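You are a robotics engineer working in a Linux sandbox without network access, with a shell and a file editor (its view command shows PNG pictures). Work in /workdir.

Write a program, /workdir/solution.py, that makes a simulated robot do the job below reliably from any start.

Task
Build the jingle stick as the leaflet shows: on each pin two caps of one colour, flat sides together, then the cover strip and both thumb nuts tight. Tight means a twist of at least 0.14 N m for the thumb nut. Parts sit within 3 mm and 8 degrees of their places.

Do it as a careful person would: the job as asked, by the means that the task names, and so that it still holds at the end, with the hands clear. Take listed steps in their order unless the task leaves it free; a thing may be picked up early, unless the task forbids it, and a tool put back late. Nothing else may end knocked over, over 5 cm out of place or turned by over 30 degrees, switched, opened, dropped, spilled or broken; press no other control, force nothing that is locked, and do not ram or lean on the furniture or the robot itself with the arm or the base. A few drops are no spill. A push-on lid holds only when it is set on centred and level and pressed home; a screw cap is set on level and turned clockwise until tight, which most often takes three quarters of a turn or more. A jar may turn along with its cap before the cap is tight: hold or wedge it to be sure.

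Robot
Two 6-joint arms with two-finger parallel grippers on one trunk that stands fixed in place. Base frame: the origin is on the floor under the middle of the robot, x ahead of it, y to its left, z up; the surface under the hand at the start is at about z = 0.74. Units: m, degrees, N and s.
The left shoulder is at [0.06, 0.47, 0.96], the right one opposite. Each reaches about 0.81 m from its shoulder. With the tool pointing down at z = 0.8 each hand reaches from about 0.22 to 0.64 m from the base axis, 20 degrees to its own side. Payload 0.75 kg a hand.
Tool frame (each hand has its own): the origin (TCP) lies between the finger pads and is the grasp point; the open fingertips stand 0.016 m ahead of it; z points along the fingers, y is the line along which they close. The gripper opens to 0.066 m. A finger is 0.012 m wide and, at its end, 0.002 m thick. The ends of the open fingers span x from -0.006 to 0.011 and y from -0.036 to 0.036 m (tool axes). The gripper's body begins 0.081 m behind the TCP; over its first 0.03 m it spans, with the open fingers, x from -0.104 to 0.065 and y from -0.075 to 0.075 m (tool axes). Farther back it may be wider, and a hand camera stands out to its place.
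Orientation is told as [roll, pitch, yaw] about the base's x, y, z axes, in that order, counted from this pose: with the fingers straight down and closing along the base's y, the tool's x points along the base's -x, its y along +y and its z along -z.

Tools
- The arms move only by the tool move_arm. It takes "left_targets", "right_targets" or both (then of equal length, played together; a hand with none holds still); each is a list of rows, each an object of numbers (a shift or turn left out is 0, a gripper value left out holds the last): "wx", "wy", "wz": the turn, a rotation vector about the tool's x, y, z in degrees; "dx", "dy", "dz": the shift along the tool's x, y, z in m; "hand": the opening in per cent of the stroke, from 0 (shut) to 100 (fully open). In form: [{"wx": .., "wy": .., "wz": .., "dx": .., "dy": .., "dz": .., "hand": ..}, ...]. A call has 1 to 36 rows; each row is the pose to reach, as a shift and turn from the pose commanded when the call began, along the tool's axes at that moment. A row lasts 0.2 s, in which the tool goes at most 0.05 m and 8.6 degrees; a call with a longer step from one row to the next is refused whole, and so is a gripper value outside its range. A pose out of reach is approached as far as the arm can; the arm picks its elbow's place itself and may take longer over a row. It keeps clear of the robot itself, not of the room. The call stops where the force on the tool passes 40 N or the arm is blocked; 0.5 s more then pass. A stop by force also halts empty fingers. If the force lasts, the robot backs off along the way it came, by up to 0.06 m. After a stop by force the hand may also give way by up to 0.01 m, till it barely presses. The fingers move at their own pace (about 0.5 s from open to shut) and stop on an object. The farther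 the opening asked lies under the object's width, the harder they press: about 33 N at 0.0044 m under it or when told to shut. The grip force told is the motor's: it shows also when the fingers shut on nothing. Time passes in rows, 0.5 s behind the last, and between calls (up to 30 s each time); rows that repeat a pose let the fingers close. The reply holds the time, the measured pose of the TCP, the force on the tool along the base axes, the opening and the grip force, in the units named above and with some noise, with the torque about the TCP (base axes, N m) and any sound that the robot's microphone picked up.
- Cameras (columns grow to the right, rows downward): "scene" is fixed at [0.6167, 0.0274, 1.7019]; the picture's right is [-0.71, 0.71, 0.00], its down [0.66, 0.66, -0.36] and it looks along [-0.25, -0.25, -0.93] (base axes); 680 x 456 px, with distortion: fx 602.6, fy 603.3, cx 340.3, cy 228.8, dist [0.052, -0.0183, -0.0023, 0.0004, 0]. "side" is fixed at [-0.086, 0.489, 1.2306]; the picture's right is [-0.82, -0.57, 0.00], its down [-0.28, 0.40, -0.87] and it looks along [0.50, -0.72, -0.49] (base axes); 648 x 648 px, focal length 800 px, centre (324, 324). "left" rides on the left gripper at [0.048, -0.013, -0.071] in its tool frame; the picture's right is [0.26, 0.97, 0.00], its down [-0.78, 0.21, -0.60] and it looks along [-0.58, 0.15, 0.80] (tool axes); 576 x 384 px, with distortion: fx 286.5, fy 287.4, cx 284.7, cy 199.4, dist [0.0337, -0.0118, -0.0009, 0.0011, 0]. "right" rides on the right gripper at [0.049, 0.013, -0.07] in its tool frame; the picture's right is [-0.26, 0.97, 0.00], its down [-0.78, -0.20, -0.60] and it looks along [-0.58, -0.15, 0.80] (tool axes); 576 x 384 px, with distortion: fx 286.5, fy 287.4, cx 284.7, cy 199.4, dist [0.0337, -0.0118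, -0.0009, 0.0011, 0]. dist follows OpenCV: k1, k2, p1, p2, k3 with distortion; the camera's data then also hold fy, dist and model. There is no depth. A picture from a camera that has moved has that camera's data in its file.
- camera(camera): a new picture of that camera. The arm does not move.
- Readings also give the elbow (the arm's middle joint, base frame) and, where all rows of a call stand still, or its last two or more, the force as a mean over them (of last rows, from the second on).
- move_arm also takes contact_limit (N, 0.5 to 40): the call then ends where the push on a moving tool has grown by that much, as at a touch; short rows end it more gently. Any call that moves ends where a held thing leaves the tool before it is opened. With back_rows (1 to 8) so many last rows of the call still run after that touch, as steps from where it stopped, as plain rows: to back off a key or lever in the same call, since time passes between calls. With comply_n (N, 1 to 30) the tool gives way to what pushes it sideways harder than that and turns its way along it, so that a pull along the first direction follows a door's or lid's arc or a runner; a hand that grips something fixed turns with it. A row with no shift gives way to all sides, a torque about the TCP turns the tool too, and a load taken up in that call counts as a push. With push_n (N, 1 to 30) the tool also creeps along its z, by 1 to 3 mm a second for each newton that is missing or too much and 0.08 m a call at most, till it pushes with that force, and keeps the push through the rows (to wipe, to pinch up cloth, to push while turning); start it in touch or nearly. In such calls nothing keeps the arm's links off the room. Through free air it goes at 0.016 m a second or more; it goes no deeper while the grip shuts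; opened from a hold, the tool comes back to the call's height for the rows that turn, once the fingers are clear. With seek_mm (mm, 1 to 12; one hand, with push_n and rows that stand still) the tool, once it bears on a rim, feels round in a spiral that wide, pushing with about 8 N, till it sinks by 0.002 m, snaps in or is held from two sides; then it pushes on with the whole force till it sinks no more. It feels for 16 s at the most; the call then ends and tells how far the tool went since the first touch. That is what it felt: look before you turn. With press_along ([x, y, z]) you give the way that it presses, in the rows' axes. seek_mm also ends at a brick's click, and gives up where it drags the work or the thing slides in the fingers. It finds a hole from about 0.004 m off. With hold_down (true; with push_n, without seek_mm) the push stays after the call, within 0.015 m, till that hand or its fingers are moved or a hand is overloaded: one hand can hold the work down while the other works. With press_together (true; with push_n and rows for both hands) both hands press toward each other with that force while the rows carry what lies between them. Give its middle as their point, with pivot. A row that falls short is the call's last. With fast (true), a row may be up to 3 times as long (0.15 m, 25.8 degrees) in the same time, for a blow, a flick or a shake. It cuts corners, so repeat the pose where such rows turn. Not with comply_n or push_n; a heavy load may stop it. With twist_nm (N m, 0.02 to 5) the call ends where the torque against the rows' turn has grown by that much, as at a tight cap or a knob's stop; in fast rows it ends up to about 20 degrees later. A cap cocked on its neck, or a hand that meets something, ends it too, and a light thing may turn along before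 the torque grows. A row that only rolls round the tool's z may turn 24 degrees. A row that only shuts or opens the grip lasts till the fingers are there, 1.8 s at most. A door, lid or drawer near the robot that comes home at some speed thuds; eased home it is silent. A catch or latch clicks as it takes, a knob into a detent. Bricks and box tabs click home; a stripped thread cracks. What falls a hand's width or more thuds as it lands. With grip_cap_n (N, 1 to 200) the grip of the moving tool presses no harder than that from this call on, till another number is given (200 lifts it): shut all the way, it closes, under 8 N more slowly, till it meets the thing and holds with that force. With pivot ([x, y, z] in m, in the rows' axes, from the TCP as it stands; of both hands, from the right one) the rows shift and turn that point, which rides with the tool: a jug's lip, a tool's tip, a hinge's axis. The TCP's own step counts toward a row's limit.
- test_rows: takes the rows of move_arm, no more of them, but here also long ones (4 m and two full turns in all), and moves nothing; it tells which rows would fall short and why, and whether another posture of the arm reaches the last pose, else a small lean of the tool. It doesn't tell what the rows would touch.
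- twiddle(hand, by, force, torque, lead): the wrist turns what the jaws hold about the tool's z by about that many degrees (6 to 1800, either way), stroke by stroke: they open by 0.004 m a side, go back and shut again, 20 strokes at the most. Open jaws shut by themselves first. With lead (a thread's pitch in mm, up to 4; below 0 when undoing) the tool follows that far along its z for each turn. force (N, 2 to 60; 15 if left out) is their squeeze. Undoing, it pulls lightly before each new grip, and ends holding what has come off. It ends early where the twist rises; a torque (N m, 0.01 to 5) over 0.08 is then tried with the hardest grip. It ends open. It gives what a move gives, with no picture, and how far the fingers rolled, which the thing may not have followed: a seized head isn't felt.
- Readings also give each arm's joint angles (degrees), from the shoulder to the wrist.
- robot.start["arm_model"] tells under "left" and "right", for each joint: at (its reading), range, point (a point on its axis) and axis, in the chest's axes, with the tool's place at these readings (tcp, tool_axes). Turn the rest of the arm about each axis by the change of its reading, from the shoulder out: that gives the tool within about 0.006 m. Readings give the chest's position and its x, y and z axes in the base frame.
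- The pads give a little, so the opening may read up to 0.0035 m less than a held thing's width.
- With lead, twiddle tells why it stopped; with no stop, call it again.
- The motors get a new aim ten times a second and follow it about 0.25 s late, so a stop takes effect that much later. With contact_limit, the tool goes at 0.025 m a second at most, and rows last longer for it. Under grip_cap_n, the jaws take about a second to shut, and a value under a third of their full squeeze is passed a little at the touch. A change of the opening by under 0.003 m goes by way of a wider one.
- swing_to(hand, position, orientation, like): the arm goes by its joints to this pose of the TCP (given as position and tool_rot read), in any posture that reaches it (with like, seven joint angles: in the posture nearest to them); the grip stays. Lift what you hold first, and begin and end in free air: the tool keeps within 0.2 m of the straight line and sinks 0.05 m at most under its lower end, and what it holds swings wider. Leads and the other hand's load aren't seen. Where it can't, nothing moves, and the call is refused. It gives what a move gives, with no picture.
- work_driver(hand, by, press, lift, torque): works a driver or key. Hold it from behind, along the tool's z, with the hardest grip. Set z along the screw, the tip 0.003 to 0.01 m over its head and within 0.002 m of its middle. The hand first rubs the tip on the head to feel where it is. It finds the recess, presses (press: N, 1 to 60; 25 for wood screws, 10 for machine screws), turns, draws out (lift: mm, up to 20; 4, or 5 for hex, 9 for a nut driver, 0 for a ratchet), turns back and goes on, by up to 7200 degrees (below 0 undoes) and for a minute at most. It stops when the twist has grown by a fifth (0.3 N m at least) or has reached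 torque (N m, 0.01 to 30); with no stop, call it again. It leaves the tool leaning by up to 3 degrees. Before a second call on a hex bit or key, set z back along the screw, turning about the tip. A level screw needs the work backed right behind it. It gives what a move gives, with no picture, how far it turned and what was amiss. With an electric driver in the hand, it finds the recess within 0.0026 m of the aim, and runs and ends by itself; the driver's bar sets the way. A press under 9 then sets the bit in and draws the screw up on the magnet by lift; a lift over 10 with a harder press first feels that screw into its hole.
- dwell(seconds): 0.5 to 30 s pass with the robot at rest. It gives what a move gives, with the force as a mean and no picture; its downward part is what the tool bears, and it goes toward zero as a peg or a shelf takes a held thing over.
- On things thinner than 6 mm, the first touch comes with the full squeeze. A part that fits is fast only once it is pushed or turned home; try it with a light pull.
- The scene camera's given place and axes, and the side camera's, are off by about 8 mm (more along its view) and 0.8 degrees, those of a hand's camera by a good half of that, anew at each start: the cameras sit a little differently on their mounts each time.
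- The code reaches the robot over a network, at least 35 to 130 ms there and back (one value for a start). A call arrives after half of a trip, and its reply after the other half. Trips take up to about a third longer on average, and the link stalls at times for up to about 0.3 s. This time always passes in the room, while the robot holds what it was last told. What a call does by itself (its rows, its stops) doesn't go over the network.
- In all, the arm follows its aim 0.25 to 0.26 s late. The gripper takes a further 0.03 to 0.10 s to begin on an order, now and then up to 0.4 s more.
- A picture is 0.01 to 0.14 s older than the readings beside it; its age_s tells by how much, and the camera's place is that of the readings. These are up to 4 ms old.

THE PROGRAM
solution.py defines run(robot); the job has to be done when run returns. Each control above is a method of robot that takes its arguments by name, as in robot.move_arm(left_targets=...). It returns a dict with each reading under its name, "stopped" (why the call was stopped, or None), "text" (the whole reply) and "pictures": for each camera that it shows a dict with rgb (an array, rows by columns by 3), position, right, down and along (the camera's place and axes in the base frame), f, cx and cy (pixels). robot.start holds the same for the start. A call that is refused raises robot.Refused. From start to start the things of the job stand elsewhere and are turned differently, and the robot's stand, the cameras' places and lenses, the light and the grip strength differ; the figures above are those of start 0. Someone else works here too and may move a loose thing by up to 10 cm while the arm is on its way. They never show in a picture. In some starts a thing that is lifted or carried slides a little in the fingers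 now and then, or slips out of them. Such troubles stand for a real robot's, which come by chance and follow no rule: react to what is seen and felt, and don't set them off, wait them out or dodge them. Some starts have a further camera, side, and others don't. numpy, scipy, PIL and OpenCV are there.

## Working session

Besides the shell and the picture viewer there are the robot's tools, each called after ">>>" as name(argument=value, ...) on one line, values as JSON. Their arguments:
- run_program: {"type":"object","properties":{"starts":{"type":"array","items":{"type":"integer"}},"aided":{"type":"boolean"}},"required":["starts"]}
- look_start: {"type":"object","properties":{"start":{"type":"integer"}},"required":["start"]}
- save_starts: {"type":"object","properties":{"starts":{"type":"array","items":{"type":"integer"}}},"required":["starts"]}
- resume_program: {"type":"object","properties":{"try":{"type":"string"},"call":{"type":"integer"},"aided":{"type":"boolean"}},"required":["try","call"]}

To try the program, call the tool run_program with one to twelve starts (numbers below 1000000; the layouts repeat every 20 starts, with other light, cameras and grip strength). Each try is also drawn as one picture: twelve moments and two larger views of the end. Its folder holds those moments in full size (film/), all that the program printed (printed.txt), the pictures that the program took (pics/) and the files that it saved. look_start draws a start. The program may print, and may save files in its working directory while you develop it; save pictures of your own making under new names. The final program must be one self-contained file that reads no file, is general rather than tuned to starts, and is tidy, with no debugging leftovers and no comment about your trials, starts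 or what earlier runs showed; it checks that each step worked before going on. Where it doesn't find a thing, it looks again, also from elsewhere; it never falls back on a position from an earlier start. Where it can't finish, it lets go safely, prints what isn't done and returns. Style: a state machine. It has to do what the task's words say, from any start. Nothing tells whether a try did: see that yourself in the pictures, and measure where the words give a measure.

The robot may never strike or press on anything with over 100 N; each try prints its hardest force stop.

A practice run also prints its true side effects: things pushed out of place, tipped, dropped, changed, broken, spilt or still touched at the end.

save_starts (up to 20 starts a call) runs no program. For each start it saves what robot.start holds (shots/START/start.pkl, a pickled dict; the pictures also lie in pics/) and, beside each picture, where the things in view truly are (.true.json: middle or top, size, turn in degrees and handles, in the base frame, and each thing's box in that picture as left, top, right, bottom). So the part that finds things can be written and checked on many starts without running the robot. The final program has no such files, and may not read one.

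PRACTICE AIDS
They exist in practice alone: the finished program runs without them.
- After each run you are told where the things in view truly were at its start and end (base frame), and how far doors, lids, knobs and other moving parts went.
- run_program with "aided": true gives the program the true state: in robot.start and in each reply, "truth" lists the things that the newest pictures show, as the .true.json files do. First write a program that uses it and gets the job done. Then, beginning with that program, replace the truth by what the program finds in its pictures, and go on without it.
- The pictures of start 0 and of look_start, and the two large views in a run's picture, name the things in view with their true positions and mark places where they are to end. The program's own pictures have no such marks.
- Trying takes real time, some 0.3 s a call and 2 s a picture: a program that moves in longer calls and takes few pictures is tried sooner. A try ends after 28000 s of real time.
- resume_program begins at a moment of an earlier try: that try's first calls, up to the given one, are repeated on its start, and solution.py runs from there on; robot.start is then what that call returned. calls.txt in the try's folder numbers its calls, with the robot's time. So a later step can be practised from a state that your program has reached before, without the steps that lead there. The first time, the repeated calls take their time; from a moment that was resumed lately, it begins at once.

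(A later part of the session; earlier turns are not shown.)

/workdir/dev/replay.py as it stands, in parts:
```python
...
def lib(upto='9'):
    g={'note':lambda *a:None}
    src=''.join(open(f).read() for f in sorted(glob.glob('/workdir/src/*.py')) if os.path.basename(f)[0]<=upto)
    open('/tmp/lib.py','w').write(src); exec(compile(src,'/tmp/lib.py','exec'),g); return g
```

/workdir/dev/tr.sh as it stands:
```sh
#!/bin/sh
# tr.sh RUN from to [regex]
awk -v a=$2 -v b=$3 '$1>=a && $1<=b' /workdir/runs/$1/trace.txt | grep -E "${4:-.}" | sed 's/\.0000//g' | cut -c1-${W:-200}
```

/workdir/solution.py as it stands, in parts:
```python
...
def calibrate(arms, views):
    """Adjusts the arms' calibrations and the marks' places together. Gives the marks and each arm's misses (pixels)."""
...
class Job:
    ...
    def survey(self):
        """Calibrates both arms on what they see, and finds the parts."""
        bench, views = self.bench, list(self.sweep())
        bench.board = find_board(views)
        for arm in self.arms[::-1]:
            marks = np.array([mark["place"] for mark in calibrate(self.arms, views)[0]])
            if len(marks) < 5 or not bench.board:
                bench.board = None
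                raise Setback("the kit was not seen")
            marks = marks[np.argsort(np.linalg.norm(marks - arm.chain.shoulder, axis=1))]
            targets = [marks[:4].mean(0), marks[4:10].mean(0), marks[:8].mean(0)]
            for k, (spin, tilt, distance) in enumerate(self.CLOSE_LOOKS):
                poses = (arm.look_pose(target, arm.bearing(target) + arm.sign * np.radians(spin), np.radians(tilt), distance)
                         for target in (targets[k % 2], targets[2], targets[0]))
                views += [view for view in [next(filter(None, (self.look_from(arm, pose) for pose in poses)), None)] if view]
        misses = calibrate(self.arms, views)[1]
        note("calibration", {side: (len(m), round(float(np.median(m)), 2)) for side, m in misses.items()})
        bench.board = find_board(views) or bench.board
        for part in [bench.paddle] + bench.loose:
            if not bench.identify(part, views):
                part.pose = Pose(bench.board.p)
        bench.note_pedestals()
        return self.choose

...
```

```bash
cd /workdir; dev/tr.sh 034_start40 428 900 "==|measure|found|SETB|grip |width|thread|down|seated|twists|stroke|home" | grep -v "== choose\|== fetch\|== run_down" | cut -c1-135
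```

```text
428 == pick nut the thumb nut at the handle
429 grip left -94.2 -34 8.13 [0.4820 0.1260 0.7538]
433 measure nut [0.2950 0.1961 0.7480] moved [-0.54 -0.11 -1.09] 0 lean 90.0 [41 0] [42 0] [0.05 0.12]
436 measure nut [0.2950 0.1957 0.7490] moved [-0.03 -0.39 1.05] 0 lean 88.9 [37 0] [42 0] [0.05 0.05]
439 width 0.0200 22
441 == set_down nut the thumb nut at the handle
447 == search nut the thumb nut at the handle
451 found nut [0.4851 0.1251 0.7495] [-0.00 -0.00 1] 0 1
451 == pick nut the thumb nut at the handle
451 grip left -15.0 0 0.4369 None
455 measure nut [0.4844 0.1238 0.7520] moved [-0.75 -1.31 2.48] 0 lean 2.09 [42 16] [42 16] [0.06 0.05]
458 measure nut [0.4844 0.1238 0.7520] moved [0.00 -0.07 0.01] 0 lean 2.23 [42 15] [42 16] [0.05 0.04]
461 width 0.0200 22
463 == place nut the thumb nut at the handle
467 measure paddle [0.2681 -0.1021 0.7502] moved [-0.30 -1.13 1.61] -0.0270 lean 0.2331 [37 5 8 0 0 0 0 19 7 0 0 0 0 14] [39 5 8 0 0 0 
477 thread True [0.40 -0.43 -3.01] [-0.20 1.90 -0.80]
478 down miss [0.25 0.35 -0.48] [-0.20 1.90 -0.80]
480 == check_seat nut the thumb nut at the handle
483 measure paddle [0.2679 -0.1022 0.7478] moved [-0.27 -0.12 -2.36] -0.0194 lean 0.2400 [125 7 8 0 0 0 0 63 12 12 12 12 42 0] [132 7 8
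483 measure nut [0.2674 0.0059 0.7909] moved [-0.06 0.12 -3.73] 0 lean 2.46 [42 16] [42 16] [0.05 0.07]
483 seated [0.12 0.06 -3.73] 0
483 == hold_paddle nut the thumb nut at the head
485 measure paddle [0.2677 -0.1009 0.7482] moved [-0.20 1.29 0.37] 0.1034 lean 0.4307 [120 0 0 0 0 0 0 72 12 12 12 0 42 42] [123 0 0 0 
493 measure paddle [0.2680 -0.1020 0.7499] moved [0.29 -1.06 1.72] 0.2864 lean 0.1748 [58 0 0 0 0 0 0 15 0 0 0 7 42 0] [58 0 0 0 0 0 0 
493 measure nut [0.2691 -0.2093 0.7953] moved [0.22 0.56 -2.01] 0 lean 0.94 [41 16] [42 16] [0.06 0.07]
509 stroke 0.7755 140.7 0.1100 [1.10 -0.10 0.50] 0.0192
516 stroke 1.55 140.1 0.0300 [-0.90 -0.50 2] 0.0195
525 stroke 2.33 140.2 0.0400 [0.20 0.20 0.10] 0.0200
533 stroke 3.10 142.0 0.0300 [1 1.60 -0.50] 0.0198
542 stroke 3.88 140.4 -0.0100 [0.80 1.30 -0.10] 0.0192
550 stroke 4.66 140.1 0.1300 [0.20 -0.50 -0.10] 0.0194
557 stroke 5.43 139.9 0.0300 [0 1 -0.10] 0.0195
564 STOPPED move_arm stopped in row 17 (right hand): the torque grew by the amount asked; the commanded pose is now the measured one
564 stroke 6.04 78.8 -0.2400 [-0.30 -0.20 0.60] 0.0192
564 == tighten nut the thumb nut at the head
577 twists [0 0 -0.01 0.12 0.23 0.26 0.26] 0.2500 0.0194 21.8
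577 == check_nut nut the thumb nut at the head
586 measure paddle [0.2695 -0.0999 0.7479] moved [1.57 2.07 -2.01] 0.0499 lean 0.3773 [140 35 0 0 0 0 0 46 12 12 12 12 42 42] [145 39 0
586 measure nut [0.2703 -0.2081 0.7917] moved [-0.20 -0.27 -3.55] 0 lean 1.80 [36 16] [42 16] [0.07 0.07]
586 nut home [-108.2 0.39 43.8] 0
586 == hold_paddle nut the thumb nut at the handle
588 measure paddle [0.2688 -0.1002 0.7484] moved [-0.77 -0.32 0.47] 0.1872 lean 0.2869 [121 15 0 0 0 0 0 65 11 12 12 12 42 42] [124 23 
598 measure paddle [0.2695 -0.1016 0.7490] moved [0.69 -1.36 0.59] -0.1737 lean 0.1398 [31 7 8 0 0 0 0 9 0 0 0 0 0 30] [32 7 8 0 0 0 0 
598 measure nut [0.2677 0.0060 0.7905] moved [-0.45 -0.51 -1.59] 0 lean 2.66 [29 16] [31 16] [0.06 0.09]
614 stroke 0.7763 -140.8 0.0600 [0.90 -3.70 -0.50] 0.0192
623 stroke 1.55 -139.8 0.0800 [-0.70 2.70 0.70] 0.0198
630 stroke 2.33 -140.1 0.0800 [-2.20 4.10 -0.10] 0.0200
637 stroke 3.10 -141.1 0.1000 [0.60 -2.90 0.70] 0.0197
646 stroke 3.88 -139.7 0.0700 [-2.80 4.80 -0.90] 0.0194
657 stroke 4.66 -140.9 0.0700 [-0.70 0.60 -0.60] 0.0194
667 stroke 5.43 -140.2 0.0500 [-0.30 -1.80 0.50] 0.0197
678 stroke 6.21 -140.0 0.0900 [-0.70 0.20 0.20] 0.0200
685 stroke 6.98 -141.3 0.0400 [0.70 -1.30 -1.10] 0.0195
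695 stroke 7.76 -139.8 0.0900 [-0.70 -0.20 0.20] 0.0194
695 == tighten nut the thumb nut at the handle
713 twists [0 0 -0.01 0.01 -0.03 -0.03 -0.05 0.00 0.02 -0.03 -0.06 -0.04 0.02 -0.02 -0.01] 0.0022 0.0194 21.5
713 == take_off nut the thumb nut at the handle
717 == turn_over nut the thumb nut at the handle
732 == place nut the thumb nut at the handle
736 measure paddle [0.2731 -0.0997 0.7486] moved [3.70 1.92 -0.41] -0.0990 lean 0.0861 [19 17 0 0 0 0 0 16 10 0 0 0 0 8] [20 19 0 0 0 0
743 thread True [-1.13 0.28 -3.39] [-3.60 -6.30 -0.70]
744 down miss [-0.57 -1.13 -0.90] [-3.60 -6.30 -0.70]
746 == check_seat nut the thumb nut at the handle
749 measure paddle [0.2736 -0.1013 0.7497] moved [0.50 -1.58 1.13] -0.0034 lean 0.0190 [13 50 0 0 0 0 0 15 0 0 0 0 0 0] [13 50 0 0 0 0 
749 measure nut [0.2723 0.0080 0.7951] moved [-0.28 1.28 -1.40] 0 lean 1.66 [39 16] [42 16] [0.05 0.07]
749 seated [1.28 0.27 -1.40] 0
749 == hold_paddle nut the thumb nut at the handle
751 measure paddle [0.2724 -0.1013 0.7495] moved [-1.23 -0.09 -0.23] 0.1422 lean 0.2237 [123 13 0 0 0 0 0 62 12 12 12 12 42 42] [124 18
761 measure paddle [0.2745 -0.1011 0.7494] moved [2.03 0.21 -0.08] -0.0558 lean 0.2058 [30 7 8 0 0 0 0 10 0 0 0 0 0 28] [32 7 8 0 0 0 0
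761 measure nut [0.2731 0.0068 0.7950] moved [0.00 -0.85 0.26] 0 lean 2.23 [26 16] [35 16] [0.06 0.07]
777 stroke 0.7742 -139.6 0.1100 [0.90 -2.20 0] 0.0195
788 stroke 1.55 -140.2 0.0900 [0.30 0.20 -0.40] 0.0200
799 stroke 2.33 -141.1 0.1100 [1.30 -3.90 -0.40] 0.0198
804 stroke 3.10 -139.7 0.0800 [-2.30 1.10 0.20] 0.0190
809 stroke 3.88 -139.7 0.0900 [0.60 -2.80 0] 0.0195
815 stroke 4.66 -140.3 0.0800 [-1.10 -1 -0.30] 0.0200
822 stroke 5.43 -140.6 0.0400 [0.10 -0.70 -0.50] 0.0197
827 STOPPED move_arm stopped in row 16 (left hand): the torque grew by the amount asked; the commanded pose is now the measured one
827 stroke 6.02 -70.1 -0.1800 [0.7000 0 0.8000] 0.0192
827 == tighten nut the thumb nut at the handle
838 twists [0 0 0.19 0.22 0.22] 0.2133 0.0194 22
838 == check_nut nut the thumb nut at the handle
847 measure paddle [0.2757 -0.1005 0.7493] moved [1.24 0.62 -0.12] 0.0181 lean 0.6650 [55 48 8 0 0 0 0 35 12 0 0 0 0 42] [57 50 8 0 0 0
847 measure nut [0.2742 0.0073 0.7919] moved [-0.10 -0.92 -2.80] 0 lean 2.59 [42 16] [42 16] [0.06 0.07]
847 nut home [107.8 0.28 42.6] 0
847 == finish nut None
```

```bash
cd /workdir; cat > dev/final.py <<'EOF'
"""Builds the tidy solution.py from src/ and lists names that nothing uses."""
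import ast, glob, re, collections
text = "".join(open(f).read() for f in sorted(glob.glob("/workdir/src/*.py")))
text = re.sub(r"^ *(note|checkpoint)\(.*\)\n", "", text, flags=re.M)
text = re.sub(r"^.*  # dev\n", "", text, flags=re.M)
text = text.replace("misses = calibrate(self.arms, views)[1]", "calibrate(self.arms, views)")
text = re.sub(r"\n{4,}", "\n\n\n", text).rstrip("\n") + "\n"
open("/workdir/solution.py", "w").write(text)
tree = ast.parse(text)
loads = collections.Counter(n.id if isinstance(n, ast.Name) else n.attr for n in ast.walk(tree)
                            if isinstance(n, (ast.Name, ast.Attribute)) and isinstance(n.ctx, ast.Load))
for n in ast.walk(tree):
    name = n.name if isinstance(n, (ast.FunctionDef, ast.ClassDef)) else None
    if isinstance(n, (ast.Name, ast.Attribute)) and isinstance(n.ctx, ast.Store):
        name = n.id if isinstance(n, ast.Name) else n.attr
    if isinstance(n, ast.alias):
        name = n.asname or n.name
    if name and not loads[name] and not name.startswith("_"):
        print("unused", name, getattr(n, "lineno", 0))
    if isinstance(n, ast.FunctionDef):
        inner = {m.id for m in ast.walk(n) if isinstance(m, ast.Name) and isinstance(m.ctx, ast.Load)}
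        for m in ast.walk(n):
            v = m.id if isinstance(m, ast.Name) and isinstance(m.ctx, ast.Store) else m.arg if isinstance(m, ast.arg) else None
            if v and v not in inner and v not in ("_", "self"):
                print("unused local", v, "in", n.name, m.lineno)
for k, line in enumerate(text.splitlines(), 1):
    if len(line) > 124:
        print("long", k, len(line))
print(len(text.splitlines()), "lines")
EOF
python dev/final.py; grep -n "note(\|checkpoint\|open(\|trial\|start " solution.py | head; sed -n 1,16p src/10_base.py; sed -n 1,94p src/30_arm.py
```

```text
unused sightings 853
long 261 125
long 1184 129
long 1292 130
long 1828 125
long 1830 125
long 1967 127
long 2072 126
long 2148 126
2305 lines
546:            start = self.chain.pose(self.aim).inverse()
547:            stopped = self.send([self.row(start @ self.chain.pose(aim), grip) for aim in part], part[-1])
643:        path, start = [q], self.true_pose(q).p[2]
945:        rows, columns = (slice(max(s.start - 2, 0), s.stop + 2) for s in box)
952:        uv = np.array([columns.start + x, rows.start + y])
1070:        start = np.concatenate([arm.calibration for arm in arms] + [places.ravel()])
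1139:        return pose.at([[x, s * (half + margin), z] for x in np.linspace(start - margin, end + margin, 16)
from contextlib import suppress

import cv2
import numpy as np
from scipy import ndimage
from scipy.spatial.transform import Rotation

MM = 0.001
UP = np.array([0.0, 0.0, 1.0])
HAND_DOWN = np.diag([-1.0, 1.0, -1.0])
SIDES = ("left", "right")


# ----------------------------------------------------------------------------------------------------------------------
# Geometry and least squares
# ----------------------------------------------------------------------------------------------------------------------
# ----------------------------------------------------------------------------------------------------------------------
# The arms
# ----------------------------------------------------------------------------------------------------------------------

class Setback(Exception):
    """A step did not work; the state machine looks again and decides how to go on."""


def overhead(_):
    """A height for the empty hand that clears everything on the table."""
    return MAT_Z + 0.11


class Arm:
    """One arm: where it truly is, and moves that allow for the friction of its joints."""

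    # Spread of the calibration: joint offsets, sag under the arm's weight, shift of the base, camera mount.
    SPREAD = np.r_[0.02, 0.015, 0.015, 0.05, 0.05, 0.05, 0, 0.02, 0.02, 0.02, 0.03, 0, [0.006] * 3,
                   [0.005] * 3, [0.005] * 3]
    # Friction: how far a moving joint trails its aim, how surely it stops, and the least step that a wrist joint makes.
    BAND = np.radians([0.33, 0.87, 0.42, 0.07, 0.09, 0.08])
    DOUBT = np.radians([0.08, 0.18, 0.25, 0.07, 0.1, 0.1])
    JUMP = np.radians([0.0, 0.0, 0.0, 0.5, 0.6, 0.5])
    LEARNING = np.array([0.3, 0.6, 0.38, 0.55, 0.32, 0.4])
    LEAST_ELBOW, WRIST_REACH = np.radians(25), 0.6

    def __init__(self, robot, side):
        self.robot, self.side = robot, side
        self.sign = 1 if side == "left" else -1
        self.chain = Chain(robot.start, side)
        picture = robot.start["pictures"][side]
        self.nominal_mount = read_pose(robot.start, side).inverse() @ camera_pose(picture)
        self.cast = mat_colour(picture["rgb"])
        self.calibration = np.zeros(len(self.SPREAD))
        self.q = self.chain.zero.copy()
        self.take(robot.start)
        self.aim = self.q.copy()
        self.bias = np.zeros(6)
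        self.band = self.BAND.copy()
        self.way = np.zeros(6)

    def take(self, reply):
        """Notes the readings. The joint angles are told coarsely, so the tool's pose refines them."""
        q, pose = np.radians(reply[self.side + "_joint angles"])[self.chain.used], read_pose(reply, self.side)
        p, R, jacobian = self.chain.many(q[None])
        weights = np.repeat([20.0, 1.5], 3)
        J, error = jacobian[0] * weights[:, None], np.r_[pose.p - p[0], turn_of(pose.R @ R[0].T)] * weights
        self.q = q + np.linalg.solve(J.T @ J + np.eye(6), J.T @ error)
        self.width = reply[self.side + "_grip_width"]
        self.squeeze = reply[self.side + "_finger_force"]
        self.force = np.array(reply[self.side + "_contact_force"], float)
        self.twist = float(reply[self.side + "_ft_torque"][2])

    # Where the hand truly is

    def true_many(self, q, calibration=None):
        c = self.calibration if calibration is None else calibration
        lever = self.chain.many(q)[2][:, 2]
        p, R, jacobian = self.chain.many(q + c[:6] + c[6:12] * lever)
        return p + c[12:15], R, jacobian

    def true_pose(self, q):
        p, R, _ = self.true_many(q[None])
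        return Pose(p[0], R[0])

    @property
    def tool(self):
        return self.true_pose(self.q)

    @property
    def mount(self):
        return self.nominal_mount.nudged(self.calibration[15:])

    def bearing(self, point):
        """The heading from the shoulder to a point."""
        return float(np.arctan2(*(point - self.chain.shoulder)[1::-1]))

    def slack(self, pose):
        """How much farther out than this the wrist could go."""
        return self.WRIST_REACH - length(pose.at([0, 0, -0.2]) - self.chain.shoulder)

    def posture(self, pose):
        """Joint angles, elbow up, that truly give the pose with room to spare; None if there are none."""
        if not 0 < self.slack(pose) < 0.4:
            return None
        bearing = self.bearing(pose.at([0, 0, -0.2]))
        guess = np.radians([0.0, 25.0, 75.0, 0.0, 80.0, 0.0])
        guess[0] = bearing * np.sign(self.chain.axes[0, 2])
        spin = wrapped(np.arctan2(-pose.R[0, 1], pose.R[1, 1]) - bearing)
        guess[5] = spin * np.sign(self.chain.axes[5, 2])
        q, reached = self.chain.joints(pose, guess, self.true_many)
        low, high = self.chain.limits.T + np.radians([[4], [-4]])
        fits = (q > low).all() and (q < high).all() and q[2] > self.LEAST_ELBOW and q[4] > np.radians(15)
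        return q if reached and fits else None
```

```bash
cd /workdir; sed -n '/^def calibrate/,$p' src/40_calib.py; sed -n '/^def solve/,/^$/p' src/10_base.py; grep -n "calibrate(" src/*.py dev/*.py | head
```

```text
def calibrate(arms, views):
    """Adjusts the arms' calibrations and the marks' places together. Gives the marks and each arm's misses (pixels)."""
    arms = [arm for arm in arms if any(view.arm is arm for view in views)]
    own = [[view for view in views if view.arm is arm] for arm in arms]
    fingers = [finger_sightings(arm, mine) for arm, mine in zip(arms, own)]
    size, groups, misses = len(Arm.SPREAD), [], {}
    for tolerance, noise in ((0.07, 6.0), (0.03, 1.5), (0.008, 0.5)):
        for view in views:
            view.refresh()
            view.marks = view.marks if tolerance == 0.03 else find_marks(view)
        groups = gather_marks(views, tolerance)
        if not groups:
            break
        places = np.array([np.r_[np.median(g["points"], 0)[:2], g["z"]] for g in groups])
        seen = [[(mine.index(view), k, *uv) for k, g in enumerate(groups) for view, uv in g["seen"] if view in mine]
                for mine in own]
        seen = [np.array(rows, float).reshape(-1, 4) for rows in seen]
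        cameras = {}

        def pixel_misses(x, n):
            arm, c, rows = arms[n], x[n * size:(n + 1) * size], seen[n]
            key = n, c.tobytes()
            if key not in cameras:
                p, R, _ = arm.true_many(np.array([view.q for view in own[n]]), c)
                mount = arm.nominal_mount.nudged(c[15:])
                points, edge, normal = fingers[n]
                beside = ((own[n][0].lens.pixels(mount.local(points)) - edge) * normal).sum(1)
                cameras[key] = p + R @ mount.p, R @ mount.R, beside
            p, R, beside = cameras[key]
            index = rows[:, 0].astype(int)
            points = x[len(arms) * size:].reshape(-1, 3)[rows[:, 1].astype(int)]
            return own[n][0].lens.pixels(np.einsum("nij,ni->nj", R[index], points - p[index])) - rows[:, 2:], beside

        def residuals(x):
            parts = [pixel_misses(x, n) for n in range(len(arms))]
            return np.concatenate([np.r_[marks.ravel() / noise, beside / 0.8] for marks, beside in parts])

        start = np.concatenate([arm.calibration for arm in arms] + [places.ravel()])
        centre = np.r_[np.zeros(len(arms) * size), places.ravel()]
        sigma = np.concatenate([Arm.SPREAD] * len(arms) + [[0.05, 0.05, g["spread"]] for g in groups])
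        x = solve(residuals, start, sigma, 5, centre)[0]
        for n, arm in enumerate(arms):
            arm.calibration = x[n * size:(n + 1) * size].copy()
            misses[arm.side] = np.linalg.norm(pixel_misses(x, n)[0], axis=1)
        for g, place in zip(groups, x[len(arms) * size:].reshape(-1, 3)):
            g["place"] = place
    for view in views:
        view.refresh()
    return groups, misses


def solve(residuals, start, sigma, rounds=4, centre=None, outlier=2.0):
    """Robust least squares with a Gaussian prior; residuals are in units of their noise. Gives x and its covariance."""
    x = np.array(start, float)
    sigma = np.asarray(sigma, float)
    centre = np.zeros_like(x) if centre is None else centre
    free = np.flatnonzero(sigma > 0)
    covariance = np.zeros((len(x), len(x)))
    for _ in range(rounds):
        r = residuals(x)
        jacobian = np.empty((len(r), len(free)))
        for column, k in enumerate(free):
            probe = x.copy()
            probe[k] += 1e-6
            jacobian[:, column] = (residuals(probe) - r) * 1e6 * sigma[k]
        weighted = jacobian / (1 + (r / outlier) ** 2)[:, None]
        inverse = np.linalg.inv(weighted.T @ jacobian + np.eye(len(free)))
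        x[free] -= sigma[free] * (inverse @ (weighted.T @ r + (x - centre)[free] / sigma[free]))
        covariance[np.ix_(free, free)] = inverse * np.outer(sigma[free], sigma[free])
    return x, covariance

src/40_calib.py:149:def calibrate(arms, views):
src/60_job.py:107:            marks = np.array([mark["place"] for mark in calibrate(self.arms, views)[0]])
src/60_job.py:117:        misses = calibrate(self.arms, views)[1]
dev/an11.py:5:groups,m=calibrate(list(arms.values()),views)
dev/an12.py:5:    groups,m=calibrate(list(arms.values()),views)
dev/an13.py:3:    f,arms,views=survey(run); calibrate(list(arms.values()),views)
dev/an8.py:3:groups,m=calibrate(list(arms.values()),views)
dev/final.py:6:text = text.replace("misses = calibrate(self.arms, views)[1]", "calibrate(self.arms, views)")
dev/job_survey.py:11:    groups, misses = calibrate(arms, views)
dev/job_survey.py:21:        groups, misses = calibrate(arms, views)
```

```bash
cd /workdir; ls; cat dev/final.py; wc -l src/*.py solution.py
```

```text
__pycache__
dev
pics
runs
shots
solution.py
src
src_v1
src_v2
src_v3
src_v4
src_v5
src_v6
start0
v
"""Builds the tidy solution.py from src/ and lists names that nothing uses."""
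import ast, glob, re, collections
text = "".join(open(f).read() for f in sorted(glob.glob("/workdir/src/*.py")))
text = re.sub(r"^ *(note|checkpoint)\(.*\)\n", "", text, flags=re.M)
text = re.sub(r"^.*  # dev\n", "", text, flags=re.M)
text = text.replace("misses = calibrate(self.arms, views)[1]", "calibrate(self.arms, views)")
text = re.sub(r"\n{4,}", "\n\n\n", text).rstrip("\n") + "\n"
open("/workdir/solution.py", "w").write(text)
tree = ast.parse(text)
loads = collections.Counter(n.id if isinstance(n, ast.Name) else n.attr for n in ast.walk(tree)
                            if isinstance(n, (ast.Name, ast.Attribute)) and isinstance(n.ctx, ast.Load))
for n in ast.walk(tree):
    name = n.name if isinstance(n, (ast.FunctionDef, ast.ClassDef)) else None
    if isinstance(n, (ast.Name, ast.Attribute)) and isinstance(n.ctx, ast.Store):
        name = n.id if isinstance(n, ast.Name) else n.attr
    if isinstance(n, ast.alias):
        name = n.asname or n.name
    if name and not loads[name] and not name.startswith("_"):
        print("unused", name, getattr(n, "lineno", 0))
    if isinstance(n, ast.FunctionDef):
        inner = {m.id for m in ast.walk(n) if isinstance(m, ast.Name) and isinstance(m.ctx, ast.Load)}
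        for m in ast.walk(n):
            v = m.id if isinstance(m, ast.Name) and isinstance(m.ctx, ast.Store) else m.arg if isinstance(m, ast.arg) else None
            if v and v not in inner and v not in ("_", "self"):
                print("unused local", v, "in", n.name, m.lineno)
for k, line in enumerate(text.splitlines(), 1):
    if len(line) > 124:
        print("long", k, len(line))
print(len(text.splitlines()), "lines")
   227 src/10_base.py
   201 src/20_view.py
   271 src/30_arm.py
   185 src/35_fit.py
   199 src/40_calib.py
   418 src/50_world.py
   218 src/55_plan.py
   608 src/60_job.py
  2305 solution.py
  4632 total
```

```bash
cd /workdir; cat src/10_base.py; cat src/35_fit.py
```

```text
from contextlib import suppress

import cv2
import numpy as np
from scipy import ndimage
from scipy.spatial.transform import Rotation

MM = 0.001
UP = np.array([0.0, 0.0, 1.0])
HAND_DOWN = np.diag([-1.0, 1.0, -1.0])
SIDES = ("left", "right")


# ----------------------------------------------------------------------------------------------------------------------
# Geometry and least squares
# ----------------------------------------------------------------------------------------------------------------------

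def unit(v):
    v = np.asarray(v, float)
    return v / np.maximum(np.linalg.norm(v, axis=-1, keepdims=True), 1e-12)


def length(v):
    return float(np.linalg.norm(v))


def turn(vector):
    """The rotation matrix of a rotation vector (radians)."""
    return cv2.Rodrigues(np.asarray(vector, float))[0]


def turn_of(matrix):
    return Rotation.from_matrix(matrix).as_rotvec()


def yawed(angle):
    return turn([0.0, 0.0, angle])


def heading(angle):
    return np.array([np.cos(angle), np.sin(angle), 0.0])


def wrapped(angle):
    return (angle + np.pi) % (2 * np.pi) - np.pi


def angle_between(a, b):
    return float(np.arccos(np.clip(unit(a) @ unit(b), -1, 1)))


def nearest_rotation(matrix):
    u, _, vt = np.linalg.svd(matrix)
    return u @ vt


def frame_along(axis):
    """A rotation whose z axis is the given one."""
    z = unit(axis)
    x = unit(np.cross([0.0, 1.0, 0.0] if abs(z[1]) < 0.9 else [1.0, 0.0, 0.0], z))
    return np.column_stack([x, np.cross(z, x), z])


def tool_attitude(yaw, tilt=0.0):
    """Tool axes with the fingers down, leaning by tilt so that their tips point along the heading yaw."""
    return yawed(yaw) @ turn([0.0, -tilt, 0.0]) @ HAND_DOWN


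class Pose:
    """A place and the axes of a thing."""

    def __init__(self, p, R=None):
        self.p = np.array(p, float)
        self.R = np.eye(3) if R is None else np.array(R, float)

    def __matmul__(self, other):
        return Pose(self.p + self.R @ other.p, self.R @ other.R)

    def inverse(self):
        return Pose(-self.R.T @ self.p, self.R.T)

    def at(self, local):
        return np.asarray(local, float) @ self.R.T + self.p

    def local(self, points):
        return (np.asarray(points, float) - self.p) @ self.R

    def shifted(self, shift):
        return Pose(self.p + shift, self.R)

    def nudged(self, step):
        """The pose after a shift step[:3] and a turn step[3:], both along the outer frame's axes."""
        return Pose(self.p + step[:3], turn(step[3:]) @ self.R)

    def toward(self, other, share):
        return Pose(self.p + share * (other.p - self.p), self.R @ turn(share * turn_of(self.R.T @ other.R)))

    @property
    def yaw(self):
        return float(np.arctan2(self.R[1, 0], self.R[0, 0]))

    @property
    def lean(self):
        """How far the z axis is from the vertical, whichever way up."""
        return float(np.arccos(min(1.0, abs(self.R[2, 2]))))


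def turn_between(a, b):
    """The angle between the axes of two poses."""
    return length(turn_of(a.R.T @ b.R))


def solve(residuals, start, sigma, rounds=4, centre=None, outlier=2.0):
    """Robust least squares with a Gaussian prior; residuals are in units of their noise. Gives x and its covariance."""
    x = np.array(start, float)
    sigma = np.asarray(sigma, float)
    centre = np.zeros_like(x) if centre is None else centre
    free = np.flatnonzero(sigma > 0)
    covariance = np.zeros((len(x), len(x)))
    for _ in range(rounds):
        r = residuals(x)
        jacobian = np.empty((len(r), len(free)))
        for column, k in enumerate(free):
            probe = x.copy()
            probe[k] += 1e-6
            jacobian[:, column] = (residuals(probe) - r) * 1e6 * sigma[k]
        weighted = jacobian / (1 + (r / outlier) ** 2)[:, None]
        inverse = np.linalg.inv(weighted.T @ jacobian + np.eye(len(free)))
        x[free] -= sigma[free] * (inverse @ (weighted.T @ r + (x - centre)[free] / sigma[free]))
        covariance[np.ix_(free, free)] = inverse * np.outer(sigma[free], sigma[free])
    return x, covariance


# ----------------------------------------------------------------------------------------------------------------------
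# Kinematics
# ----------------------------------------------------------------------------------------------------------------------

class Chain:
    """One arm's joints, as the readings describe them."""

    def __init__(self, start, side):
        model = start["arm_model"][side]
        chest = Pose(start["chest position"], nearest_rotation(np.array(start["chest axes"], float).T))
        self.used = [i for i, axis in enumerate(model["axis"]) if length(axis) > 0.5]
        self.zero = np.radians(model["at"])[self.used]
        self.limits = np.radians(model["range"])[self.used]
        self.points = chest.at(np.array(model["point"])[self.used])
        self.axes = unit(np.array(model["axis"])[self.used] @ chest.R.T)
        self.tool = chest @ Pose(model["tcp"], nearest_rotation(np.array(model["tool_axes"], float).T))
        self.shoulder = self.points[1]
        self.clockwise = np.sign(self.axes[5] @ self.tool.R[:, 2])
        self.cross = np.array([np.cross(np.eye(3), axis) for axis in self.axes])

    def many(self, q):
        """Tool places, tool axes and Jacobians for an array of joint angles."""
        R = np.tile(np.eye(3), (len(q), 1, 1))
        t = np.zeros((len(q), 3))
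        axes, points = [], []
        for i, K in enumerate(self.cross):
            axes.append(R @ self.axes[i])
            points.append(R @ self.points[i] + t)
            a = (q[:, i] - self.zero[i])[:, None, None]
            R = R @ (np.eye(3) + np.sin(a) * K + (1 - np.cos(a)) * (K @ K))
            t = points[-1] - R @ self.points[i]
        p = R @ self.tool.p + t
        axes, points = np.stack(axes, 1), np.stack(points, 1)
        jacobian = np.concatenate([np.cross(axes, p[:, None] - points), axes], 2).transpose(0, 2, 1)
        return p, R @ self.tool.R, jacobian

    def pose(self, q):
        p, R, _ = self.many(q[None])
        return Pose(p[0], R[0])

    def joints(self, pose, near, model=None):
        """The joint angles next to near that give the pose, and whether it is reached."""
        q = near.copy()
        for _ in range(40):
            p, R, jacobian = (model or self.many)(q[None])
            error = np.r_[pose.p - p[0], 0.3 * turn_of(pose.R @ R[0].T)]
            if length(error) < 2e-6:
                break
            J = jacobian[0] * np.array([1, 1, 1, 0.3, 0.3, 0.3])[:, None]
            step = np.linalg.solve(J.T @ J + (1e-7 + 0.02 * error @ error) * np.eye(6), J.T @ error)
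            q += step * min(1.0, 0.5 / np.abs(step).max())
        return q, length(error) < 1e-4


def read_pose(reading, side):
    R = Rotation.from_euler("xyz", reading[side + "_tool_rot"], degrees=True).as_matrix() @ HAND_DOWN
    return Pose(reading[side + "_position"], R)


class Lens:
    """A camera's projection, with distortion."""

    def __init__(self, picture):
        self.f = np.array([picture["f"], picture.get("fy", picture["f"])], float)
        self.c = np.array([picture["cx"], picture["cy"]], float)
        self.dist = np.array(picture.get("dist", np.zeros(5)), float)

    def pixels(self, points):
        xy = np.clip(points[..., :2] / np.maximum(points[..., 2:], 1e-3), -1.7, 1.7)
        x, y = xy[..., 0], xy[..., 1]
        k1, k2, p1, p2, k3 = self.dist
        r = x * x + y * y
        gain = 1 + r * (k1 + r * (k2 + r * k3))
        bent = [x * gain + 2 * p1 * x * y + p2 * (r + 2 * x * x), y * gain + p1 * (r + 2 * y * y) + 2 * p2 * x * y]
        return np.stack(bent, -1) * self.f + self.c

    def rays(self, uv):
        uv = np.asarray(uv, float)
        K = np.array([[self.f[0], 0, self.c[0]], [0, self.f[1], self.c[1]], [0, 0, 1]])
        xy = cv2.undistortPoints(uv.reshape(-1, 1, 2), K, self.dist).reshape(uv.shape)
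        return np.concatenate([xy, np.ones(uv.shape[:-1] + (1,))], -1)


def camera_pose(picture):
    axes = np.array([picture["right"], picture["down"], picture["along"]], float).T
    return Pose(picture["position"], nearest_rotation(axes))


def sample(image, uv):
    """The image's values at an array (rows by columns by 2) of pixel places."""
    uv = uv.astype(np.float32)
    return cv2.remap(image, uv[..., 0], uv[..., 1], cv2.INTER_LINEAR, borderMode=cv2.BORDER_REPLICATE)


# ----------------------------------------------------------------------------------------------------------------------
# Measuring a part: its outline is laid onto the edges in the pictures
# ----------------------------------------------------------------------------------------------------------------------

class Outline:
    """Points of a part's edges, in its own axes, with the picture whose values fall off across them."""

    def __init__(self, points, along, inside, score, rough=0.0, least=0.35):
        self.points, self.along, self.inside = points, along, inside
        self.score, self.least, self.hidden = score, least, np.zeros(len(points), bool)
        self.rough = np.broadcast_to(rough, len(points))

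    def behind(self, hulls, pose, view):
        """Leaves out the points that fall on other things, which are given by points on their rims."""
        uv = view.pixels(pose.at(self.points))
        for hull in hulls:
            corners = cv2.convexHull(view.pixels(hull).astype(np.float32))[:, 0]
            sides, spans = np.roll(corners, -1, 0) - corners, uv[:, None] - corners
            self.hidden |= (sides[:, 0] * spans[..., 1] > sides[:, 1] * spans[..., 0]).all(1)
        return self

    def riding(self, offset, play):
        """The outline as one of the thing that its part rides on."""
        self.points, self.inside, self.along = offset.at(self.points), offset.at(self.inside), self.along @ offset.R.T
        self.rough = self.rough + play
        return self


def circle(radius, centre, count):
    """Points of a level circle and its directions there."""
    angles = np.arange(count) * 2 * np.pi / count
    out = np.column_stack([np.cos(angles), np.sin(angles), np.zeros(count)])
    return centre + radius * out, np.cross(UP, out)


def disc_edge(radius, centre, count, score, least=0.35):
    points, along = circle(radius, centre, count)
    return Outline(points, along, np.tile(centre, (count, 1)), score, least=least)


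def round_edge(pose, view, rings, count, score):
    """The silhouette of a round part made of rings (radius, height, roughness)."""
    circles = [circle(radius, UP * z, count) for radius, z, _ in rings]
    points, along = (np.concatenate(part) for part in zip(*circles))
    keep = cv2.convexHull(view.pixels(pose.at(points)).astype(np.float32), returnPoints=False)[:, 0]
    rough = np.repeat([ring[2] for ring in rings], count)
    return Outline(points[keep], along[keep], points[keep] * [0, 0, 1], score, rough[keep])


def slab_edge(pose, view, sides, height, score, pitch=0.004, rough=0.0):
    """The silhouette of a slab along sides ((x, y), (x, y)) that run anticlockwise round it."""
    points, along = [], []
    for a, b in np.array(sides):
        count = int(length(b - a) / pitch) + 2
        points.append(np.linspace(a, b, count))
        along.append(np.tile(unit(b - a), (count, 1)))
    points, along = (np.pad(np.concatenate(part), ((0, 0), (0, 1))) for part in (points, along))
    outward = np.cross(along, UP)
    eye = pose.local(view.pose.p)
    facing = ((eye - points) * outward).sum(1) > 0
    points[:, 2] = np.where(facing == (eye[2] > 0), 0.0, height)
    return Outline(points, along, points - 0.003 * outward, score, rough)


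def mirrored(*sides):
    """Sides on the -y flank of a slab, and their twins on the other flank."""
    return list(sides) + [((b[0], -b[1]), (a[0], -a[1])) for a, b in sides]


def cap_outlines(pose, view, colour):
    """A cap's z axis points out of its flat side."""
    rings = [(0.0152, -CAP_HEIGHT / 2, 0.6 * MM), (0.0133, 0.0018, 0.2 * MM)]
    return [round_edge(pose, view, rings, 63, view.score(colour)),
            disc_edge(CAP_HOLE, UP * 0.0028, 20, -strength(view, colour), 0.15)]


def nut_outlines(pose, view):
    """The knurled side mirrors what is round it, so the far rim shows less well than the near one."""
    eye = unit(pose.local(view.pose.p))
    rings = [(NUT_RADIUS, s * NUT_HEIGHT / 2, (0.15 if s * eye[2] > -0.45 else 0.6) * MM) for s in (1, -1)]
    hole = disc_edge(NUT_HOLE, UP * np.sign(eye[2]) * NUT_HEIGHT / 2, 16, None, 0.2)
    hole.hidden |= abs(eye[2]) < 0.45
    return [round_edge(pose, view, rings, 40, view.score("brass")), hole]


def strip_outlines(pose, view):
    (x, y), top = STRIP_HALF, STRIP_HEIGHT * (pose.local(view.pose.p)[2] > 0)
    sides = mirrored(((0.003 - x, -y), (x - 0.003, -y))) + [((s * x, -s * 0.008), (s * x, s * 0.008)) for s in (1, -1)]
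    holes = [(at, STUD_HOLE) for at in STUD_X] + [(at, PIN_HOLE) for at in PIN_X.values()]
    dark_wood = view.score("wood") - view.score("mat") - 1.6 * view.level
    return [slab_edge(pose, view, sides, STRIP_HEIGHT, dark_wood, 0.006),
            *(disc_edge(radius, np.array([at, 0, top]), 12, None, 0.2) for at, radius in holes)]


def tip_outline(pose, view, seat):
    """The chamfered tip of a stud that stands out of the strip, or of a pin that stands out of its lower cap."""
    top, radius, chamfer = (PIN_TOP, 0.0014, 0.0018) if seat.colour else (STUD_TOP, 0.0025, 0.0013)
    rings = [(radius, -0.007, 0.0), (radius, -chamfer, 0.0), (radius - 0.0007, 0.0, 0.0)]
    tip = Pose([seat.place[0], 0.0, top])
    edge = round_edge(pose @ tip, view, rings, 28, seat.colour and -strength(view, seat.colour))
    edge.hidden |= edge.points[:, 2] < -0.005
    edge.least = 0.2
    return edge.riding(tip, 0.0)


def paddle_outlines(pose, view):
    """The paddle's x axis runs from the middle of the pins to the handle."""
    head = mirrored(((-0.114, -HEAD_HALF), (0.118, -HEAD_HALF))) + [((HEAD_END, 0.011), (HEAD_END, -0.011))]
    for x, radius, middle in ((HEAD_END + HEAD_CORNER, HEAD_CORNER, 225), (NECK - NECK_CORNER, NECK_CORNER, 315)):
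        arc = [x, radius - HEAD_HALF] + radius * np.array([heading(np.radians(middle + by))[:2] for by in (-30, 0, 30)])
        head += mirrored(*zip(arc, arc[1:]))
    neck = np.linspace([NECK, -0.0095, PADDLE_TOP], [NECK, 0.0095, PADDLE_TOP], 8)
    handle = mirrored(((0.14, -0.0123), (0.222, -0.0145)), ((0.2335, -0.0125), (0.2385, -0.0065)))
    rings = (0.009, PADDLE_TOP), (0.009, POST_TOP), (0.003, STUD_TOP)
    posts = [pose.at(np.concatenate([circle(radius, [x, 0, z], 12)[0] for radius, z in rings])) for x in STUD_X]
    found = [slab_edge(pose, view, head, PADDLE_TOP, (view.score("wood") - view.score("mat")) / 1.5),
             slab_edge(pose, view, handle, PADDLE_TOP, view.score("red"), rough=0.6 * MM),
             Outline(neck, np.tile([0.0, 1.0, 0.0], (8, 1)), neck + [0.003, 0, 0], view.score("red")),
             *(disc_edge(DOT_RADIUS, np.array([x, 0, PADDLE_TOP]), 20, view.score(colour)) for colour, x in PIN_X.items())]
    return [outline.behind(posts, pose, view) for outline in found]


class Fit:
    """A part's pose as fitted to pictures, with how well each of its outlines was met."""

    def __init__(self, outlines, guess, views, spread, search=0.004, frames=None):
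        """spread: how far guess may be off, in its shifts and turns. frames: per view, the frame that guess is in."""
        self.pose = guess
        frames = frames or [Pose(np.zeros(3))] * len(views)
        blurs = len(outlines(frames[0] @ guess, views[0]))
        x, spread = np.zeros(6 + blurs), np.r_[spread, np.full(blurs, 0.45)]
        for reach in [search] + [r for r in (0.008, 0.004, 0.002, 0.0012, 0.001) if r < search or r == 0.001]:
            edges = [self.edges(outlines, frame, view, reach) for frame, view in zip(frames, views)]

            def misses(x):
                pose = guess.nudged(x[:6])
                return [((view.pixels((frame @ pose).at(e["points"])) - e["edge"]) * e["normal"]).sum(1)
                        + x[6:][e["part"]] for frame, view, e in zip(frames, views, edges)]

            def residuals(x):
                return np.concatenate([(m / e["noise"])[e["found"]] for m, e in zip(misses(x), edges)])

            x, covariance = solve(residuals, x, spread, 3)
            self.pose = guess.nudged(x[:6])
        self.error = np.sqrt(np.diag(covariance))[:6]
        self.cost = self.strain = float(np.sum((x / np.maximum(spread, 1e-9)) ** 2))
        self.met, self.shown = [], []
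        for miss, e in zip(misses(x), edges):
            ratio = np.where(e["found"], np.abs(miss) / e["noise"], 3.0)
            self.cost += float(np.where(e["shown"], np.minimum(ratio, 3.0) ** 2, 2.0).sum())
            self.met.append(np.bincount(e["part"], (ratio < 2.5) & e["shown"]))
            self.shown.append(np.bincount(e["part"], e["shown"]))
            e["miss"] = miss
        self.sightings = edges

    def edges(self, outlines, frame, view, reach):
        pose = frame @ self.pose
        parts = []
        for index, outline in enumerate(outlines(pose, view)):
            points = pose.at(outline.points)
            scale = view.lens.f[0] / np.maximum(view.pose.local(points)[:, 2], 0.05)
            uv, normal = view.normals(points, outline.along @ pose.R.T, pose.at(outline.inside))
            shown = view.sees(points) & ~outline.hidden
            pixels = float(np.clip(reach * np.median(scale[shown] if shown.any() else scale), 1.5, 30))
            offset, found = view.edges(uv, normal, outline.score, pixels, outline.least)
            noise = np.hypot(np.hypot(0.4, outline.rough * scale), (reach > 0.001) * pixels / 6)
            parts.append(dict(points=outline.points, edge=uv + normal * offset[:, None], normal=normal, noise=noise,
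                              found=found & shown, shown=shown, part=np.full(len(uv), index)))
        return {key: np.concatenate([part[key] for part in parts]) for key in parts[0]}

    def shares(self):
        """For each view, the share of the visible points that lie on an edge; one that shows little finds no fault."""
        met, shown = np.sum(self.met, 1), np.sum(self.shown, 1)
        return 1 - (shown - met) / np.maximum(shown, 30)

    def support(self):
        """That share over all views; one that disagrees with the others pulls it down."""
        return float(min(np.sum(self.met) / max(np.sum(self.shown), 20), 0.15 + self.shares().min()))

    def weakest(self, count):
        """The support of the worst that shows well among the first few outlines."""
        met, shown = np.sum(self.met, 0)[:count], np.sum(self.shown, 0)[:count]
        return float(np.min(met[shown >= 12] / shown[shown >= 12], initial=1.0))
```

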